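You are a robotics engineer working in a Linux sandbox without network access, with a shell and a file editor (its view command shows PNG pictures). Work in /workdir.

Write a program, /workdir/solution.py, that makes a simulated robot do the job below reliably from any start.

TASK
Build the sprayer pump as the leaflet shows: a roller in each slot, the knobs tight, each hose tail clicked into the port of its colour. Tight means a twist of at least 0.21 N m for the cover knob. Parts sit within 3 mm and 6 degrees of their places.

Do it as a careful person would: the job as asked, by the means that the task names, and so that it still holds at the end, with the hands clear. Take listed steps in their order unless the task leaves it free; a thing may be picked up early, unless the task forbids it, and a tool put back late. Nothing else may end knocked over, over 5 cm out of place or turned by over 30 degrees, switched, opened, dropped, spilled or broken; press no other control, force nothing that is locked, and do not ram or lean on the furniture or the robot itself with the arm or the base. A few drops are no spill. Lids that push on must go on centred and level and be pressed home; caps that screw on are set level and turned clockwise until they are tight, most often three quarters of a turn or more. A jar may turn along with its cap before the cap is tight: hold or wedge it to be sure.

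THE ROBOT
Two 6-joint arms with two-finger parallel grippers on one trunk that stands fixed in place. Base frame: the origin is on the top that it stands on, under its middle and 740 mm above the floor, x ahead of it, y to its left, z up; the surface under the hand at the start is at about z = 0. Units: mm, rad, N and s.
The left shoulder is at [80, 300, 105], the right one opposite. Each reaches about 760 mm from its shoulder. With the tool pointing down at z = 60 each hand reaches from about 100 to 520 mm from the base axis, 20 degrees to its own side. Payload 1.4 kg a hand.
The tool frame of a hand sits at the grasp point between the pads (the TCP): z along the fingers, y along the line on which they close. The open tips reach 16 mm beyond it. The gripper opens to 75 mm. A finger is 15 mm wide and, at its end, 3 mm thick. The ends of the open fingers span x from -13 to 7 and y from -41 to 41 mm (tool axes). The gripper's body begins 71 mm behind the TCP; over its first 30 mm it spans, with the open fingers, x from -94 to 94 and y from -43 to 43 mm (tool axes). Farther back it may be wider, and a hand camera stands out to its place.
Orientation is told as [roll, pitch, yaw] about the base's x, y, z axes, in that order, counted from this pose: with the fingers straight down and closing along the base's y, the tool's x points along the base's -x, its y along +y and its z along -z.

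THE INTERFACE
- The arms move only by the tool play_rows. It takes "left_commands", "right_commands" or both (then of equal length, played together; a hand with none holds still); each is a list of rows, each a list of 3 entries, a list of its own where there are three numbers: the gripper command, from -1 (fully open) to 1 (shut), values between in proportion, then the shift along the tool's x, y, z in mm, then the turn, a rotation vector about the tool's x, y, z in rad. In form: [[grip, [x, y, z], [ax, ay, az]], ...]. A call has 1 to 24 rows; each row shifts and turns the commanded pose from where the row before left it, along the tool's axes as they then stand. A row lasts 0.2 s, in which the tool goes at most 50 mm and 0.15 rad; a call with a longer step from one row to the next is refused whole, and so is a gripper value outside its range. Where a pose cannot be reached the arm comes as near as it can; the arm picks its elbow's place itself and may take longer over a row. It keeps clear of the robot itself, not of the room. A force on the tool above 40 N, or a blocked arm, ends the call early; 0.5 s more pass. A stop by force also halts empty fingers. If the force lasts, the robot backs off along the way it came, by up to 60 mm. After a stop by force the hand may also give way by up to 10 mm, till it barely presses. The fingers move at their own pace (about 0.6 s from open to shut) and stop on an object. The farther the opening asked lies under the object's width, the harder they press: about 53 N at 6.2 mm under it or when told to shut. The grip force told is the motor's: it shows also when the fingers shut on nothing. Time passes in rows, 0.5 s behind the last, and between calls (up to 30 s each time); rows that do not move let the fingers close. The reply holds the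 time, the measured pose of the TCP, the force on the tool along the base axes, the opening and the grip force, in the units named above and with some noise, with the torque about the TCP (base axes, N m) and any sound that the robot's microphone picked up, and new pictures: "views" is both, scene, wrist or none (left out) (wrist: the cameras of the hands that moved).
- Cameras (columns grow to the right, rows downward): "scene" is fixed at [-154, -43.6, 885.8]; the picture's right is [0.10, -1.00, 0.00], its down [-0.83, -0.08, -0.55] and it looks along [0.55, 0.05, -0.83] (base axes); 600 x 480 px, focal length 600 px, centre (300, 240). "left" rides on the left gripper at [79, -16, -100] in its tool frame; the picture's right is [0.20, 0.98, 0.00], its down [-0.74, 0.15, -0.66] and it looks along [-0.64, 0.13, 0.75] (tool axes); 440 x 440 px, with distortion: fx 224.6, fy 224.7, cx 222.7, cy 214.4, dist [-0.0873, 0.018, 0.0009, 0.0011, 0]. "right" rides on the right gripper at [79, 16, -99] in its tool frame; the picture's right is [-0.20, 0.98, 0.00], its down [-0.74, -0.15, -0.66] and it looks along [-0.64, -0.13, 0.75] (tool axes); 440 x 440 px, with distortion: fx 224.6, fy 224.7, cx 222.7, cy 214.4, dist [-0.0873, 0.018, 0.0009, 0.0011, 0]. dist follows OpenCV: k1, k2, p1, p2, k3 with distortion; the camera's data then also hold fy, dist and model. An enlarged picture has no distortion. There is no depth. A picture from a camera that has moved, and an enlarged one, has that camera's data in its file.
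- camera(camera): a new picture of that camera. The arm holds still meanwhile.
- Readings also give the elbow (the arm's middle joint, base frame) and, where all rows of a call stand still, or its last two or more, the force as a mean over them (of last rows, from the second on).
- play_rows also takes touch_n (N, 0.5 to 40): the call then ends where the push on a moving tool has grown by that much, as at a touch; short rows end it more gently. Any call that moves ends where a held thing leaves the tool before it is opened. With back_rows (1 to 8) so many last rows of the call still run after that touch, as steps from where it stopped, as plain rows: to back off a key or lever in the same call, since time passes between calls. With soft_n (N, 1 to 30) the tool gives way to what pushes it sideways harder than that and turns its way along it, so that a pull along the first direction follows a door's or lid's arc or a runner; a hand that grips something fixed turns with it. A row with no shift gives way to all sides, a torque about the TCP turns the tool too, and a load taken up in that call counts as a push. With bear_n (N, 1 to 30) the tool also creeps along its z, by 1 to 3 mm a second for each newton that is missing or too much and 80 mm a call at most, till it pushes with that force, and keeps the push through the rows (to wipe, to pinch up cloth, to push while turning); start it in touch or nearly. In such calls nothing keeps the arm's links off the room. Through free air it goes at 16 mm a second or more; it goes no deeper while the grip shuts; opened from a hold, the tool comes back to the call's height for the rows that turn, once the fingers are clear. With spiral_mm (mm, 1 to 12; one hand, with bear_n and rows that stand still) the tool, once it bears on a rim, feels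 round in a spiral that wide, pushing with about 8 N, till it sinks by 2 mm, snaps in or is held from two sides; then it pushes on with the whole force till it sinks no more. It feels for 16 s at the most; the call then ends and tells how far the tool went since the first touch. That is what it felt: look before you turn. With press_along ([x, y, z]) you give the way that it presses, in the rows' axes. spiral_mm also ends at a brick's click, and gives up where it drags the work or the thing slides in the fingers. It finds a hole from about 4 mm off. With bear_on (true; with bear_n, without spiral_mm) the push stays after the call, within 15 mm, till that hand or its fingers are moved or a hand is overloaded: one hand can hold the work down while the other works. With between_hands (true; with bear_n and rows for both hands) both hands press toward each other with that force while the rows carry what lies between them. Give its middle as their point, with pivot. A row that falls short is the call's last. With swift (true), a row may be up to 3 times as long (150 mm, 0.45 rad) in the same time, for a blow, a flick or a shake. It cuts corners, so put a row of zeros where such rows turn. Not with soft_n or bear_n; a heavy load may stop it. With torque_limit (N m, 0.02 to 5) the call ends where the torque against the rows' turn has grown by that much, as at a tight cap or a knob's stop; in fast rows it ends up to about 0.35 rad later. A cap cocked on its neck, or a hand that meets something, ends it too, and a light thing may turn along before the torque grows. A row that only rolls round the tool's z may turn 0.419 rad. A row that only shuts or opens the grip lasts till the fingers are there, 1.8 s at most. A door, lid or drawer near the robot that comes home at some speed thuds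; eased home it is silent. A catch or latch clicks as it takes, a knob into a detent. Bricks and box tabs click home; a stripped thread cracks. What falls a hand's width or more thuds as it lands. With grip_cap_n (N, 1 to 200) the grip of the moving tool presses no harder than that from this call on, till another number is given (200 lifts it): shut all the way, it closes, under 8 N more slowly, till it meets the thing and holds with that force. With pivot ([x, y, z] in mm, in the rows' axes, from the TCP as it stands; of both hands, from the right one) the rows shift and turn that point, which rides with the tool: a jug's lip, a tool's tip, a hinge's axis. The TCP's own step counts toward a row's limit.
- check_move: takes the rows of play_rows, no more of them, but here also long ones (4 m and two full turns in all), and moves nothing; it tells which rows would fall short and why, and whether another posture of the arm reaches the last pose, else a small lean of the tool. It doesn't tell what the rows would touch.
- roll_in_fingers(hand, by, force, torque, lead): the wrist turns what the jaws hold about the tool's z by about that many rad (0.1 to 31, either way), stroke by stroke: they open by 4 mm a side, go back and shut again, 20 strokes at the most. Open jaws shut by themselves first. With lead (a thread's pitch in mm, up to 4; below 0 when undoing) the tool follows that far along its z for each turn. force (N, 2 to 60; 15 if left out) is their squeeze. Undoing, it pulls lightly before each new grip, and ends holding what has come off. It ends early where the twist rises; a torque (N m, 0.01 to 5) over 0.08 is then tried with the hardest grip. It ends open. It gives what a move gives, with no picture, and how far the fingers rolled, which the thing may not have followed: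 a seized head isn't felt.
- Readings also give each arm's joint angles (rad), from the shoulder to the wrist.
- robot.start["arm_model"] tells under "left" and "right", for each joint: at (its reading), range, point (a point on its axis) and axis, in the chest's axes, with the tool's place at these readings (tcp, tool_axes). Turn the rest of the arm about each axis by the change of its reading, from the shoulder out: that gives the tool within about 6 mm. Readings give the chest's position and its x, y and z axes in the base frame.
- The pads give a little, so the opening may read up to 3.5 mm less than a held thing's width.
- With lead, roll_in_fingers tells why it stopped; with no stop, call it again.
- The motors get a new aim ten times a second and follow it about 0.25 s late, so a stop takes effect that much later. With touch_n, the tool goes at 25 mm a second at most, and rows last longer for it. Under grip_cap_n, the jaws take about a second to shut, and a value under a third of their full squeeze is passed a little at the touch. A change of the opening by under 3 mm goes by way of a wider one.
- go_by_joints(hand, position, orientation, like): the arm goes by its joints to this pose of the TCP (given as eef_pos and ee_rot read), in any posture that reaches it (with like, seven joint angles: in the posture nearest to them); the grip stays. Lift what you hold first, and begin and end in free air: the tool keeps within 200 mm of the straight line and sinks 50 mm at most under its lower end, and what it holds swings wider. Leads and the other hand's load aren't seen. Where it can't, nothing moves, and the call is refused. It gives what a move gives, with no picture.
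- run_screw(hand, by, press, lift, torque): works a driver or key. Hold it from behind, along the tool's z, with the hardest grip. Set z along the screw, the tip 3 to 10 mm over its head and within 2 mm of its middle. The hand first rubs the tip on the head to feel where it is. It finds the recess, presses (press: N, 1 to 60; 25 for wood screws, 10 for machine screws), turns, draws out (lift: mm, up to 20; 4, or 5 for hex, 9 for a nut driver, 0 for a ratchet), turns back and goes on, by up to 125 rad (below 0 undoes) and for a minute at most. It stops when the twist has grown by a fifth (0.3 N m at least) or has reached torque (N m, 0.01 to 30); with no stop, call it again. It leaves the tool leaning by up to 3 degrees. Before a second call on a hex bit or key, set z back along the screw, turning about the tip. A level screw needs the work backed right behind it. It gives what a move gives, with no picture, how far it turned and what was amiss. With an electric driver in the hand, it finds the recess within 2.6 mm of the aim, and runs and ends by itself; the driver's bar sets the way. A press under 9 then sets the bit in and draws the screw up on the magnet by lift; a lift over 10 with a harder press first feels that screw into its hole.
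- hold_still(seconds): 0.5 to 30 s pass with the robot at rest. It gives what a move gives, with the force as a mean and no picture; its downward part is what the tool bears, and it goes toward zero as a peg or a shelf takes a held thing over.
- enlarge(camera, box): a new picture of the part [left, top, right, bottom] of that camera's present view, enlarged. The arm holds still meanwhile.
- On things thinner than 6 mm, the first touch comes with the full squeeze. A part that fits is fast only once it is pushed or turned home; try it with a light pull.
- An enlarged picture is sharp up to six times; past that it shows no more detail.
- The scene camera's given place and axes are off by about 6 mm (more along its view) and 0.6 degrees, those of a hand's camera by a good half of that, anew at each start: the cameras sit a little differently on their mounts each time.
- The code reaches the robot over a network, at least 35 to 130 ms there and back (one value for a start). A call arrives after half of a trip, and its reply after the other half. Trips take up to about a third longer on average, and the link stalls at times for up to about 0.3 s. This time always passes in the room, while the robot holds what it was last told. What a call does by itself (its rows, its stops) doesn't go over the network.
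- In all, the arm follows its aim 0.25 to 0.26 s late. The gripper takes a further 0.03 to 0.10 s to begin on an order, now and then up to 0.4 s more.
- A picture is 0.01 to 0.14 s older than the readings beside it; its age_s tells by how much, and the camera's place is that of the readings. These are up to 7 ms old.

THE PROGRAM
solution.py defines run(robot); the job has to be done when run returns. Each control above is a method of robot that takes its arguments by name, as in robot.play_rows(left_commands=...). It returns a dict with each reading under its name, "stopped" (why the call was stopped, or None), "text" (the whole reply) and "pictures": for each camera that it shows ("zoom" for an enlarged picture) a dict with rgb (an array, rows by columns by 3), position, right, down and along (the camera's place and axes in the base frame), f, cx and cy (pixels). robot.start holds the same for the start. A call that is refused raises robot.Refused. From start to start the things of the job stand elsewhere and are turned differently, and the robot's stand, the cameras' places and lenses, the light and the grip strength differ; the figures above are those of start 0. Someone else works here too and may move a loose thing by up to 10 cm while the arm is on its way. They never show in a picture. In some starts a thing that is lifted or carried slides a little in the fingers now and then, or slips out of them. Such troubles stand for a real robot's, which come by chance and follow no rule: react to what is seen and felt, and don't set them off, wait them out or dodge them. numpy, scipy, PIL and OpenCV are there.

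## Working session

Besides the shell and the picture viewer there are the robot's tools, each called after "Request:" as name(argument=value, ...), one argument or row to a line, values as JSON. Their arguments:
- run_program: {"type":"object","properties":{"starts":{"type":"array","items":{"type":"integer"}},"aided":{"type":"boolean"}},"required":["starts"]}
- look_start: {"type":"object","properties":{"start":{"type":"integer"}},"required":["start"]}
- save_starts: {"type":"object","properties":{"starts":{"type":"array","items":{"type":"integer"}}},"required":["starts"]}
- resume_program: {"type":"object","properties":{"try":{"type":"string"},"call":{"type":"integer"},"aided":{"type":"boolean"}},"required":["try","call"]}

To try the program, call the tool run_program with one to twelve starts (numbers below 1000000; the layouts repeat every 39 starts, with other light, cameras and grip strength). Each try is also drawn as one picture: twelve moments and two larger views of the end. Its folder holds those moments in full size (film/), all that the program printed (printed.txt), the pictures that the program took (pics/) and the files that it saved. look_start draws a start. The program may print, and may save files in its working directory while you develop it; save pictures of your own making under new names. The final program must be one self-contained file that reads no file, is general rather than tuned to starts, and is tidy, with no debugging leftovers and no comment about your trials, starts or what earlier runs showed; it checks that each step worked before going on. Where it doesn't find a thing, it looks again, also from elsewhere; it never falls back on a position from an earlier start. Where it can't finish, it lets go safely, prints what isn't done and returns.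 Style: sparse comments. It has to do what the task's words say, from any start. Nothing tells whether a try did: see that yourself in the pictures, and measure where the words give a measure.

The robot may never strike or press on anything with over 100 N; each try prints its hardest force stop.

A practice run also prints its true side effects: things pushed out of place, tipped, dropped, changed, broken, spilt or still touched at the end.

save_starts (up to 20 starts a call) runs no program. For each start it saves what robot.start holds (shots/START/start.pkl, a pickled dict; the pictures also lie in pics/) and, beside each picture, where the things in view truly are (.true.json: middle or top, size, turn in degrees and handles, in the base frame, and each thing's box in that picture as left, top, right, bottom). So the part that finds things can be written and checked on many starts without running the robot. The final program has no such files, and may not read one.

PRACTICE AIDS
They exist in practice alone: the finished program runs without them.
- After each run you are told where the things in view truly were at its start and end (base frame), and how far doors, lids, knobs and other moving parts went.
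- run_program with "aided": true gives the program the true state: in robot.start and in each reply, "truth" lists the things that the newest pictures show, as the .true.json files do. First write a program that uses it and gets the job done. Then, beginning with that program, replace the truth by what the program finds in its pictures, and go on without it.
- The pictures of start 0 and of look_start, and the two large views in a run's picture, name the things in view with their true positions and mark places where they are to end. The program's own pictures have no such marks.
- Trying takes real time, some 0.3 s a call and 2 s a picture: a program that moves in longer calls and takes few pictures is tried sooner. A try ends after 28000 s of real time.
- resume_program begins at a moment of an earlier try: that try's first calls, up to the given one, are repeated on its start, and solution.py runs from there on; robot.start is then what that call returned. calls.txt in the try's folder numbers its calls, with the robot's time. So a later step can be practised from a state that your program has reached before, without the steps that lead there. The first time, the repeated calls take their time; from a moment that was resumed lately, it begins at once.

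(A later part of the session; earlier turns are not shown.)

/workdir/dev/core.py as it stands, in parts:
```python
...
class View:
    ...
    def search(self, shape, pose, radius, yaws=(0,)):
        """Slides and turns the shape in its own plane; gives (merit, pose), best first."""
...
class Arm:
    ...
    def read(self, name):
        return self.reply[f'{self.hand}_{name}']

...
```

View /tmp/a.png

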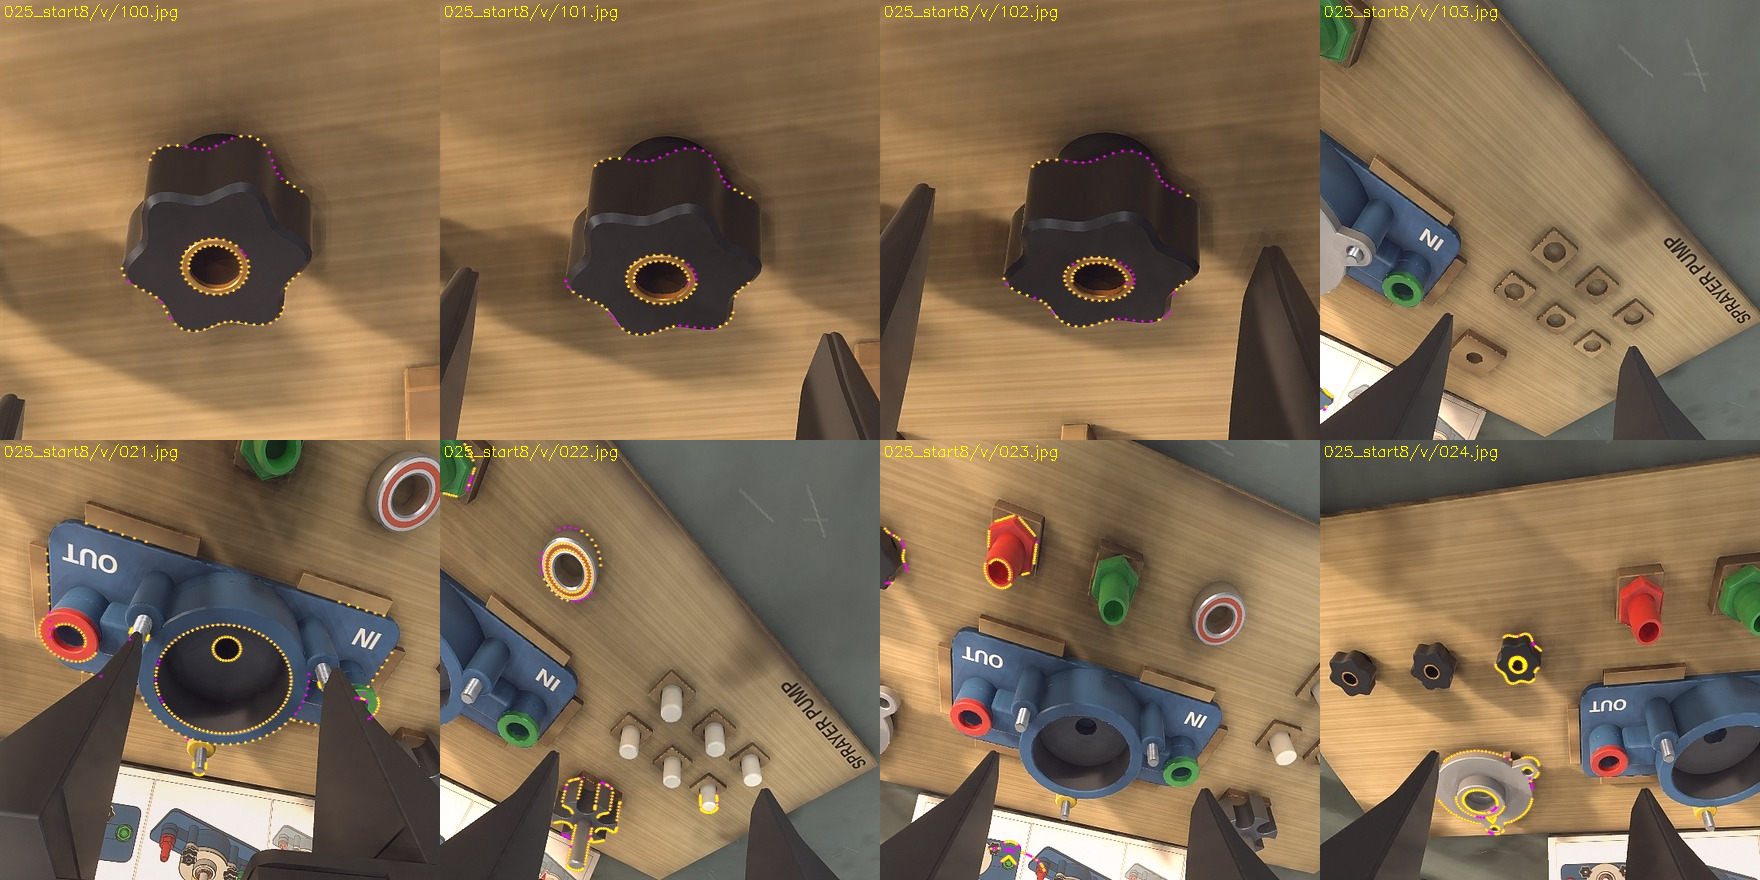

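```bash
cd /workdir && cat > dev/stats.py <<'E'
import re,glob,sys,collections,numpy as np
np.set_printoptions(suppress=True,precision=2,linewidth=200)
run=sys.argv[1]
ERR=collections.defaultdict(list); SEAT=collections.defaultdict(list); SH=collections.defaultdict(list); LOW=collections.defaultdict(list); TIME=collections.defaultdict(list); TR=collections.defaultdict(list)
for d in sorted(glob.glob(f'/workdir/runs/{run}_start*'),key=lambda p:int(p.split('start')[1])):
    s=d.split('start')[1]; step=None; L=open(d+'/dbg.txt').read().split('\n'); t0=None
    for i,l in enumerate(L):
        if l.startswith('STEP'):
            t=float(l.split(' t ')[1].split()[0])
            if step: TIME[kind].append(t-t0)
            step=l[5:].split(' call')[0]; kind=step.split()[0] if 'tail' not in step else 'tail'; t0=t
        if not step: continue
        m=re.search(r'ERR (\w+) ahead (\S+) aside (\S+) z (\S+)',l)
        if m and abs(float(m[4]))<8: ERR[m[1]].append([float(x) for x in m.groups()[1:]])
        m=re.search(r'fit v(\d+) (\w+) .* d \[(.*) \| (.*)\] share (\S+) n (\d+)',l)
        if m:
            held=L[i+1].startswith('  hold'); seat=L[i+1].startswith('  SEAT')
            if held or seat or 'pump' in m[2] or 'seated' in m[2]: SH[m[2]+('/held' if held else '/seat' if seat else '')].append((float(m[5]),int(m[6])))
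            a=np.array((m[3]+' '+m[4]).split(),float)
            if held and (np.abs(a[:3]).max()>2 or np.abs(a[3:5]).max()>2.5) and float(m[5])>.5: print('slide?',s,step,'v'+m[1],a,m[5])
        m=re.search(r'SEAT (.*) (\[.*\]|None)',l)
        if m:
            if m[2]=='None': print('no seat',s,step)
            else: SEAT[kind].append(np.array(m[2][1:-1].split(),float))
        m=re.search(r'SEATT .* true \[(.*?)\] (\S+) (\S+) \[(.*)\]',l)
        if m:
            p=np.array(m[1].split(),float); TR[kind].append([np.hypot(p[0],p[1]+5) if kind=='roller' else p[0] if kind in('rotor','cover','bearing') else 0,p[2],float(m[3])])
        m=re.search(r'RET lower (\S+)',l)
        if m: LOW[kind].append(round(float(m[1]),1))
        if l.startswith('FAIL') and not L[i-1].startswith('FAIL'): print(s,step,l)
for k,v in ERR.items(): v=np.array(v); print('ERR',k,len(v),v.mean(0),v.std(0),np.abs(v).max(0))
for k,v in SH.items(): v=np.array(v); print('SHARE',k,len(v),np.percentile(v[:,0],[0,10,50]),np.percentile(v[:,1],[0,10,50]))
for k,v in SEAT.items(): v=np.array(v); print('SEAT',k,len(v),v.mean(0),v.std(0),np.abs(v).max(0))
for k,v in TR.items(): v=np.array(v); print('TRUE',k,v.min(0),v.mean(0),v.max(0))
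if len(sys.argv)>2:
    for k,v in LOW.items(): print('LOW',k,sorted(v))
print({k:round(np.mean(v)) for k,v in TIME.items()})
E
python3 dev/stats.py 025 1
```

```text
no seat 0 roller 3
slide? 0 knob 1 v103 [-1.1  -3.41  1.82  9.48 -3.45 -0.11] 0.79
0 knob 3 FAIL pick Failure('it is no longer where it was')
no seat 1 roller 2
slide? 1 roller 4 v63 [ 0.75 -1.27 -2.37  5.84  5.46 -0.  ] 1.00
1 roller 6 FAIL fetch Failure('there is no way to hold it')
1 roller 6 FAIL fetch Failure('there is no way to hold it')
1 roller 6 FAIL fetch Failure('there is no way to hold it')
1 roller 6 FAIL fetch Failure('there is no way to hold it')
2 rotor FAIL insert Failure('it would not go in')
slide? 3 rotor v28 [ 0.53 -0.57  2.63 -0.35  0.   -0.12] 0.91
no seat 3 roller 3
no seat 3 roller 5
3 roller 6 FAIL fetch Failure('there is no way to hold it')
3 roller 6 FAIL fetch Failure('there is no way to hold it')
3 roller 6 FAIL fetch Failure('there is no way to hold it')
3 roller 6 FAIL fetch Failure('there is no way to hold it')
no seat 4 roller 3
slide? 4 roller 4 v61 [ 2.01 -1.94 -0.23  0.31 -0.21  0.  ] 0.89
slide? 4 roller 5 v71 [ 0.15 -2.25 -1.14  0.55 -0.72  0.01] 0.89
5 rotor FAIL insert Failure('it would not go in')
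5 rotor FAIL fetch Failure('it was not found')
5 rotor FAIL fetch Failure('it was not found')
5 rotor FAIL fetch Failure('it was not found')
slide? 6 roller 3 v53 [ 0.64 -2.4   0.05 -1.01  0.39 -0.  ] 0.93
no seat 7 roller 6
slide? 7 knob 1 v103 [-3.13 -1.24  2.3   1.71 -9.69  0.68] 0.72
slide? 7 knob 1 v104 [-1.27 -0.59  1.08  1.39 -8.46  0.39] 0.67
slide? 8 roller 2 v45 [ 0.48 -2.24 -0.6  -0.02 -1.02 -0.  ] 0.98
no seat 8 roller 6
8 knob 1 FAIL pick Failure('it is no longer where it was')
8 knob 1 FAIL pick Failure('it is no longer where it was')
8 knob 1 FAIL pick Failure('it is no longer where it was')
9 bearing FAIL pick Failure('it is no longer where it was')
slide? 9 knob 1 v109 [-0.91 -0.54  0.63  1.72 -9.73  0.57] 0.68
slide? 9 knob 1 v110 [-1.35 -0.41  0.8   1.4  -8.54 -0.1 ] 0.69
no seat 10 roller 5
slide? 10 red hose tail v174 [-1.36  1.46  0.2  -0.21 -6.21  0.51] 0.73
no seat 11 roller 6
ERR rotor 20 [ 0.22 -0.15  1.17] [0.45 0.36 0.33] [0.88 0.86 1.82]
ERR roller 78 [ 0.97 -0.   -0.37] [0.45 0.5  0.58] [2.04 1.49 2.  ]
ERR cover 16 [-0.08 -0.03  0.43] [0.36 0.3  0.32] [1.02 0.58 1.16]
ERR bearing 16 [0.42 0.25 0.02] [0.41 0.6  0.47] [1.21 1.43 1.47]
ERR knob 24 [ 0.67 -0.81  1.05] [0.44 0.49 0.67] [1.48 1.51 2.47]
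ERR tail 16 [ 1.03 -0.7  -0.  ] [0.92 0.43 0.72] [2.61 1.43 1.4 ]
SHARE rotor/held 55 [0.2  0.29 0.76] [26.  40.4 93. ]
SHARE pump 136 [0.09 0.69 0.74] [ 20.  108.5 157. ]
SHARE seated_rotor/seat 10 [0.9  0.91 0.92] [96.  96.  97.5]
SHARE whole_roller/held 136 [0.56 0.93 0.98] [ 8. 23. 39.]
SHARE seated_rotor 58 [0.52 0.57 0.69] [54.  59.7 71. ]
SHARE seated_roller/seat 58 [0.   0.   0.71] [ 0.  0. 20.]
SHARE cover/held 24 [0.38 0.84 0.88] [ 80.  163.9 172. ]
SHARE seated_cover/seat 8 [0.94 0.94 0.96] [127.  128.4 134. ]
SHARE bearing/held 24 [0.94 0.95 0.96] [100. 100. 102.]
SHARE closed_pump 56 [0.74 0.79 0.86] [109. 115. 148.]
SHARE seated_bearing/seat 8 [1. 1. 1.] [62. 62. 63.]
SHARE knob/held 48 [0.33 0.71 0.89] [33. 68. 85.]
SHARE knob/seat 24 [0.75 0.77 0.89] [78.  81.3 93. ]
SHARE whole_tail/held 32 [0.28 0.31 0.81] [18.  19.1 47. ]
SHARE seated_tail/seat 16 [0.78 0.8  0.86] [42. 43. 44.]
SEAT rotor 10 [ 0.29  0.03 -0.64] [0.49 0.39 0.32] [0.88 0.9  1.17]
SEAT roller 49 [-0.01 -0.03  0.16] [0.46 0.42 0.7 ] [0.91 1.   1.6 ]
SEAT cover 8 [ 0.46  0.29 -0.6 ] [0.22 0.43 0.45] [0.81 1.13 1.64]
SEAT bearing 8 [-0.38  0.69 -1.11] [0.54 0.28 0.28] [1.48 1.03 1.54]
SEAT knob 24 [-0.95  0.09  0.41] [0.81 0.33 0.72] [2.5  0.77 1.65]
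SEAT tail 16 [ 0.04  0.42 -0.56] [0.43 0.55 0.59] [0.86 1.16 1.45]
TRUE rotor [-0.7 70.   0. ] [-0.07 70.    0.  ] [ 0.7 70.   0. ]
TRUE roller [22.6 50.   0. ] [23.8 50.   0. ] [27.14 50.    0.  ]
TRUE cover [-0.7 79.   0. ] [-0.09 79.    0.  ] [ 0.7 79.   0. ]
TRUE bearing [-0.7 86.   0. ] [ 0.17 86.    0.  ] [ 0.7 86.   0. ]
TRUE knob [ 0. 88.  0.] [ 0. 88.  0.] [ 0. 88.  0.]
TRUE tail [ 0. 69.  0.] [ 0. 69.  0.] [ 0. 69.  0.]
LOW rotor [-1.0, -0.8, -0.7, -0.7, -0.6, -0.6, -0.4, -0.2, -0.2, 0.3, 19.1, 20.1, 20.5, 20.6, 20.6, 21.1, 21.3, 21.3, 21.3, 21.7, 28.1, 47.2, 47.2, 48.8, 49.1, 49.3, 50.3, 54.9, 54.9, 55.0, 55.6, 55.6, 55.8, 56.2, 57.3, 57.6, 58.3, 58.8, 61.0, 63.0, 63.6]
LOW roller [9.7, 9.9, 10.1, 10.4, 10.6, 10.8, 10.8, 11.0, 11.0, 11.1, 11.1, 11.2, 11.4, 11.4, 11.4, 11.4, 11.4, 11.5, 11.6, 11.7, 11.7, 11.7, 11.7, 11.7, 11.7, 11.8, 11.8, 11.8, 11.8, 11.8, 11.9, 11.9, 11.9, 11.9, 11.9, 12.0, 12.0, 12.0, 12.0, 12.1, 12.1, 12.1, 12.1, 12.1, 12.2, 12.2, 12.2, 12.2, 12.2, 12.2, 12.2, 12.3, 12.3, 12.3, 12.3, 12.4, 12.5, 12.5, 28.2, 28.3, 28.3, 28.4, 28.4, 28.6, 28.6, 28.6, 28.7, 28.8, 28.8, 29.0, 29.1, 29.1, 29.3, 29.3, 29.4, 29.4, 29.4, 29.5]
LOW cover [-1.6, -1.4, -1.4, -1.4, -1.2, -1.2, -1.2, -0.7, 28.9, 29.6, 29.6, 29.9, 30.0, 30.2, 30.2, 30.6]
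LOW bearing [3.7, 4.0, 4.4, 5.3, 5.3, 5.4, 5.6, 5.9, 25.4, 25.4, 25.5, 25.5, 25.7, 26.5, 26.5, 26.9]
LOW knob [5.8, 6.1, 6.3, 6.5, 6.6, 6.6, 6.6, 6.8, 6.9, 7.1, 7.2, 7.2, 7.2, 7.4, 7.5, 7.5, 7.6, 7.6, 7.7, 7.7, 7.8, 7.9, 8.0, 8.3]
LOW tail [-2.1, -1.8, -1.7, -1.7, -1.6, -1.6, -1.5, -1.5, -1.4, -1.2, -1.1, -1.0, -0.7, -0.6, -0.5, 0.1]
{'rotor': 56, 'roller': 49, 'cover': 54, 'bearing': 46, 'knob': 260, 'tail': 44}
```

```bash
cd /workdir && cat build.sh && wc -l src/*.py dev/dbg.py && cat src/a_geom.py src/b_shapes.py
```

```text
#!/bin/bash
cd /workdir; cat src/*.py > dev/core.py
   88 src/a_geom.py
  240 src/b_shapes.py
  125 src/c_vision.py
  229 src/d_arm.py
  538 src/e_job.py
  156 dev/dbg.py
 1376 total
"""Builds the sprayer pump with the left arm, guided by its hand camera.

All poses are 4x4 matrices in the pump's frame: z up, x from the green port to
the red one, y from the bore towards the yellow post. Lengths are in mm.
"""
from collections import namedtuple
from functools import partial

import cv2
import numpy as np
from numpy.linalg import inv, norm
from scipy.optimize import least_squares
from scipy.spatial.transform import Rotation

PI = np.pi
UP = np.array([0.0, 0.0, 1.0])
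DOWNWARD = np.diag([-1.0, 1.0, -1.0])


class Failure(Exception):
    pass


# ---------------------------------------------------------------- geometry

def rot(vector):
    return cv2.Rodrigues(np.array(vector, float))[0]


def frame(place=(0, 0, 0), turn=(0, 0, 0)):
    pose = np.eye(4)
    pose[:3, :3] = turn if np.ndim(turn) == 2 else rot(turn)
    pose[:3, 3] = place
    return pose


def upright(place, yaw=0.0):
    return frame(place, UP * yaw)


def raised(pose, height):
    return frame(UP * height) @ pose


def moved(pose, points):
    return np.asarray(points, float) @ pose[:3, :3].T + pose[:3, 3]


def turn_of(pose):
    return Rotation.from_matrix(pose[:3, :3]).as_rotvec()


def twist_of(pose):
    return np.r_[pose[:3, 3], turn_of(pose)]


def yaw_of(pose):
    return np.arctan2(pose[1, 0], pose[0, 0])


def lean_of(pose):
    return np.arccos(np.clip(pose[2, 2], -1, 1))


def wrap(angle, period=2 * PI):
    return (angle + period / 2) % period - period / 2


def heading(angle):
    return np.stack([np.cos(angle), np.sin(angle), 0 * angle], -1)


def hand_pose(place, yaw, tilt):
    """Fingers down, leaning forward by `tilt`, with the camera trailing."""
    return frame(place, rot(UP * yaw) @ rot([0, -tilt, 0]) @ DOWNWARD)


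def distance_to_post(points, eye, post):
    """How near the sight lines from `points` pass an upright cylinder's axis."""
    x, y, _, low, high = post
    rays, start = eye - points, points[:, :2] - (x, y)
    rise = np.maximum(rays[:, 2], 1e-6)
    first, last = np.maximum((low - points[:, 2]) / rise, 0), (high - points[:, 2]) / rise
    nearest = -(start * rays[:, :2]).sum(1) / ((rays[:, :2] ** 2).sum(1) + 1e-9)
    gap = norm(start + rays[:, :2] * np.clip(nearest, first, last)[:, None], axis=1)
    return np.where(last > first, gap, np.inf)


# ---------------------------------------------------------------- shapes

# Weights on log(r, g, b) that are higher inside an edge than outside it.
HUES = dict(any=(0, 0, 0), blue=(-1, 0, 1), warm=(1, 0, -1), red=(1, -1, 0), unred=(-1, 1, 0),
            green=(-.5, 1, -.5), ungreen=(.5, -1, .5), yellow=(.5, .5, -1),
            pale=(0, 0, 1), light=(.33, .34, .33), dark=(-.33, -.34, -.33))
NEAR, FAR = 1, -1

FLOOR, PORT, RIM, EAR, STUD, BOSS = 34.6, 56.6, 66.2, 76.3, 85.0, 91.2
AXLE = np.array([0.0, -5.0, 0.0])
STUDS = 55 * heading(np.radians([90, 210, 330]))
PORTS = dict(green=np.array([-86.0, 0, 0]), red=np.array([86.0, 0, 0]))


class Outline:
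    """The edges of a thing that show from `eye`, in the thing's own frame."""

    def __init__(self, eye):
        self.eye = eye
        self.rows = np.zeros((0, 13))

    def facing(self, points, out):
        sight = (self.eye - points)[..., :2]
        return (sight * out[..., :2]).sum(-1) / (norm(sight, axis=-1) + 1e-9)

    def add(self, points, along, out, hue, contrast, side=0, beyond=0.0):
        rows = np.zeros((len(points), 13))
        rows[:, :3], rows[:, 3:6], rows[:, 6:9], rows[:, 9:] = points, along, out, (*HUES[hue], contrast)
        if side:
            rows = rows[self.facing(points, rows[:, 6:9]) * side > beyond]
        self.rows = np.vstack([self.rows, rows])

    def ring(self, centre, z, radius, count, *look, span=(0, 2 * PI)):
        angles = span[0] + (np.arange(count) + .5) / count * (span[1] - span[0])
        out = heading(angles)
        self.add(np.r_[centre[:2], z] + radius * out, np.cross(UP, out), out, *look)

    def line(self, start, end, out, count, *look):
        start, step = np.array(start, float), np.subtract(end, start)
        self.add(start + np.outer((np.arange(count) + .5) / count, step), step / norm(step), out, *look)

    def flanks(self, centre, low, high, radius, count, *look):
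        sight = self.eye[:2] - centre[:2]
        spread = np.arccos(min(1, radius / norm(sight)))
        for out in heading(np.arctan2(sight[1], sight[0]) + np.array([-spread, spread])):
            foot = np.r_[centre[:2], 0] + radius * out
            self.line(foot + low * UP, foot + high * UP, out, count, *look)

    def include(self, shape, place):
        part = Outline(self.eye - place)
        shape(part)
        part.rows[:, :3] += place
        self.rows = np.vstack([self.rows, part.rows])

    def hide(self, post):
        self.rows = self.rows[distance_to_post(self.rows[:, :3], self.eye, post) > post[2]]


MID = np.zeros(3)


def base_shape(o):
    for hue, port in PORTS.items():
        o.ring(port, 56.44, 14.88, 40, hue, .25, FAR)
        o.ring(port, 56.76, 8.44, 30, 'un' + hue, .25, NEAR)
    for x in (-1, 1):
        o.line((109.1 * x, -30, 22), (109.1 * x, 30, 22), (x, 0, 0), 10, 'blue', .3)
        for y in (-1, 1):
            o.line((55 * x, 49.1 * y, 22), (92 * x, 49.1 * y, 22), (0, y, 0), 6, 'blue', .3)
    o.flanks(STUDS[0], 35, 60, 9.5, 8, 'yellow', .2)


def stud_shape(o):
    o.flanks(MID, -8, -2.5, 4, 5, 'any', .5)
    o.ring(MID, -.14, 3.18, 14, 'any', .5, FAR, .2)


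def pump_shape(o):
    base_shape(o)
    o.hide((0, 0, 49, 22, RIM))
    o.ring(MID, 66.0, 37.86, 90, 'warm', .2)
    o.ring(MID, 66.4, 47.7, 60, 'blue', .3, FAR, .1)
    for stud in STUDS:
        o.include(stud_shape, stud + STUD * UP)


def closed_pump_shape(o):
    base_shape(o)
    o.hide((0, 0, 49, 22, EAR))
    for stud in STUDS:
        o.hide((*stud[:2], 11, 62, EAR))
    o.include(seated_cover_shape, AXLE + BOSS * UP)
    for stud in STUDS:
        o.include(stud_shape, stud + STUD * UP)


def empty_pump_shape(o):
    pump_shape(o)
    o.ring(AXLE, FLOOR, 8.56, 30, 'dark', .15)


def rotor_shape(o):
    top, foot, radius, slot = -51.6, -81.9, 32.5, 8.5
    reach, gap = np.sqrt(radius ** 2 - slot ** 2), np.arcsin(slot / radius) + .04
    for angle in np.arange(6) * PI / 3:
        out, across = heading(angle), heading(angle + PI / 2)
        vane = (angle + gap, angle + PI / 3 - gap)
        o.ring(MID, top, radius, 8, 'any', .3, FAR, span=vane)
        o.ring(MID, foot, radius, 8, 'any', .3, NEAR, .1, span=vane)
        o.ring(24 * out, top, slot, 12, 'any', .3, NEAR, span=(angle + PI / 2, angle + 1.5 * PI))
        for side in (-across, across):
            corner = reach * out + slot * side
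            o.line(24 * out + slot * side + top * UP, corner - out + top * UP, -side, 4, 'any', .3, FAR)
            o.line(corner + (foot + 2) * UP, corner + (top - 2) * UP, corner / radius, 6, 'any', .3, NEAR)
    o.hide((0, 0, 9.5, top, 2))
    o.flanks(MID, -48, -3, 8, 14, 'any', .3)
    o.ring(MID, -1, 7.7, 24, 'any', .3, FAR, .1)


def seated_rotor_shape(o):
    top, radius, slot = -51.6, 32.5, 8.5
    reach, gap = np.sqrt(radius ** 2 - slot ** 2), np.arcsin(slot / radius) + .04
    for angle in np.arange(6) * PI / 3:
        out, across = heading(angle), heading(angle + PI / 2)
        o.ring(MID, top, radius, 8, 'light', .1, FAR, span=(angle + gap, angle + PI / 3 - gap))
        o.ring(24 * out, top, slot, 12, 'dark', .1, NEAR, span=(angle + PI / 2, angle + 1.5 * PI))
        for side in (-across, across):
            start = 24 * out + slot * side + top * UP
            o.line(start, start + (reach - 25) * out, -side, 6, 'light', .1, FAR, -.3)
    o.hide((0, 0, 9.5, top, 2))
    o.flanks(MID, -46, -3, 8, 10, 'any', .3)


def cover_shape(o):
    top, foot = -14.9, -22.95
    for stud, angle in zip(STUDS - AXLE, np.radians([90, 210, 330])):
        edge, ear = (angle + .27, angle + 2 * PI / 3 - .27), (angle - PI / 2, angle + PI / 2)
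        o.ring(-AXLE, top, 47.9, 22, 'any', .3, FAR, span=edge)
        o.ring(-AXLE, foot, 47.9, 22, 'any', .3, NEAR, .1, span=edge)
        o.ring(stud, top, 9.9, 14, 'any', .3, FAR, span=ear)
        o.ring(stud, foot, 9.9, 14, 'any', .3, NEAR, .1, span=ear)
        o.ring(stud, top, 4.72, 16, 'any', .3, NEAR)
    for x in (-1, 1):
        o.line((0, 49.85, top), (10 * x, 31.7, top), (.88 * x, .48, 0), 14, 'yellow', .3)
    o.hide((0, 0, 24.5, top, 0))
    o.ring(MID, 0, 22.9, 44, 'any', .2, FAR)
    o.ring(MID, -.1, 16.3, 60, 'dark', .15)


def seated_cover_shape(o):
    cover_shape(o)
    for x, y, _ in STUDS - AXLE:
        o.hide((x, y, 5.5, -16, -5))
    o.hide((0, 0, 9, -1, 26))


def seated_bearing_shape(o):
    o.ring(MID, 0, 13.6, 50, 'red', .25)
    o.ring(MID, 0, 10.85, 40, 'unred', .25)


def bearing_shape(o):
    seated_bearing_shape(o)
    o.ring(MID, -1.1, 16.2, 30, 'any', .2, FAR, .1)
    o.ring(MID, -19, 16.2, 30, 'any', .2, NEAR, .2)


def knob_shape(o):
    angles = (np.arange(72) + .5) * PI / 36
    radial, radius = heading(angles), (14.53 + 1.54 * np.cos(6 * angles))[:, None]
    along = np.cross(UP, radial) * radius - 9.2 * np.sin(6 * angles)[:, None] * radial
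    along /= norm(along, axis=1)[:, None]
    out, facing = np.cross(along, UP), o.facing(radial, radial)
    for z, shown, side in ((-1.45, facing < 0, FAR), (-13.1, facing > .4, NEAR)):
        o.add((radius * radial + z * UP)[shown], along[shown], out[shown], 'dark', .2, side, .15)
    o.ring(MID, 0, 5.6, 30, 'warm', .3)
    o.ring(MID, .08, 4.4, 30, 'dark', .3, NEAR, -.3)


def hexagon(o, hue, z, side):
    for out in heading(np.arange(6) * PI / 3):
        middle, half = 12.2 * out + z * UP, 5.8 * np.cross(UP, out)
        o.line(middle - half, middle + half, out, 10, hue, .25, side)


def seated_tail_shape(o, hue):
    hexagon(o, hue, -32.6, FAR)
    o.hide((0, 0, 9.5, -32, 0))
    o.ring(MID, 0, 7.03, 40, hue, .25, FAR, .2)
    o.ring(MID, 0, 5.34, 30, 'dark', .15, NEAR)


def tail_shape(o, hue):
    hexagon(o, hue, -41.6, NEAR)
    seated_tail_shape(o, hue)


def whole_tail_shape(o, hue):
    hexagon(o, hue, -41.6, NEAR)
    o.rows = o.rows[np.abs(o.rows[:, :3] @ np.cross(UP, o.eye)) > 8 * norm(o.eye[:2])]
    o.ring(MID, -56.9, 8.1, 50, hue, .25, NEAR, .15)
    seated_tail_shape(o, hue)


def roller_shape(o):
    o.ring(MID, -.8, 7.9, 36, 'light', .1, FAR, .1)
    o.flanks(MID, -18, -3, 8.1, 10, 'light', .1)


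def whole_roller_shape(o):
    o.ring(MID, -.8, 7.9, 36, 'any', .3, FAR, .1)
    o.flanks(MID, -29, -3, 8.1, 18, 'any', .3)
    o.ring(MID, -30.3, 7.9, 36, 'any', .3, NEAR, .1)


def seated_roller_shape(o):
    o.ring(MID, -.8, 7.9, 44, 'light', .15)


def finger_shape(o, width):
    for s in (-1, 1):
        def at(x, thickness, z):
            return x, s * (width / 2 + thickness), z
        o.line(at(6, .5, 16), at(6, 1.5, 16), (.8, 0, .6), 4, 'any', .3)
        o.line(at(4.87, 2.79, 13), at(4.86, 5.85, -4), (0, s, 0), 14, 'any', .3)
        o.line(at(5.15, 9.07, -18), at(5.18, 16.22, -35), (0, s, 0), 10, 'any', .3)
        if s * o.eye[1] < width / 2 - 8:
            o.line(at(4, .08, 13.5), at(-2, .08, 13.5), (0, -s, 0), 6, 'any', .3)
            o.line(at(-7.69, -.18, 12), at(-32.8, .98, -15), (0, -s, 0), 14, 'any', .3)


def hand_hulls(width):
    """Convex pieces of the fingers and the gripper's body, in the tool frame."""
    cuts = ((15, -4, 3), (-12, -28, 7.5), (-55, -62, 25))
    hulls = [[(x, s * (width / 2 + t), z) for z, back, thick in cuts[i:i + 2] for x in (5.5, back) for t in (0, thick)]
             for s in (-1, 1) for i in (0, 1)]
    hulls.append([(x, y, z) for x in (-90, 12) for y in (-60, 60) for z in (-52, -100)])
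    return [np.array(hull, float) for hull in hulls]
```

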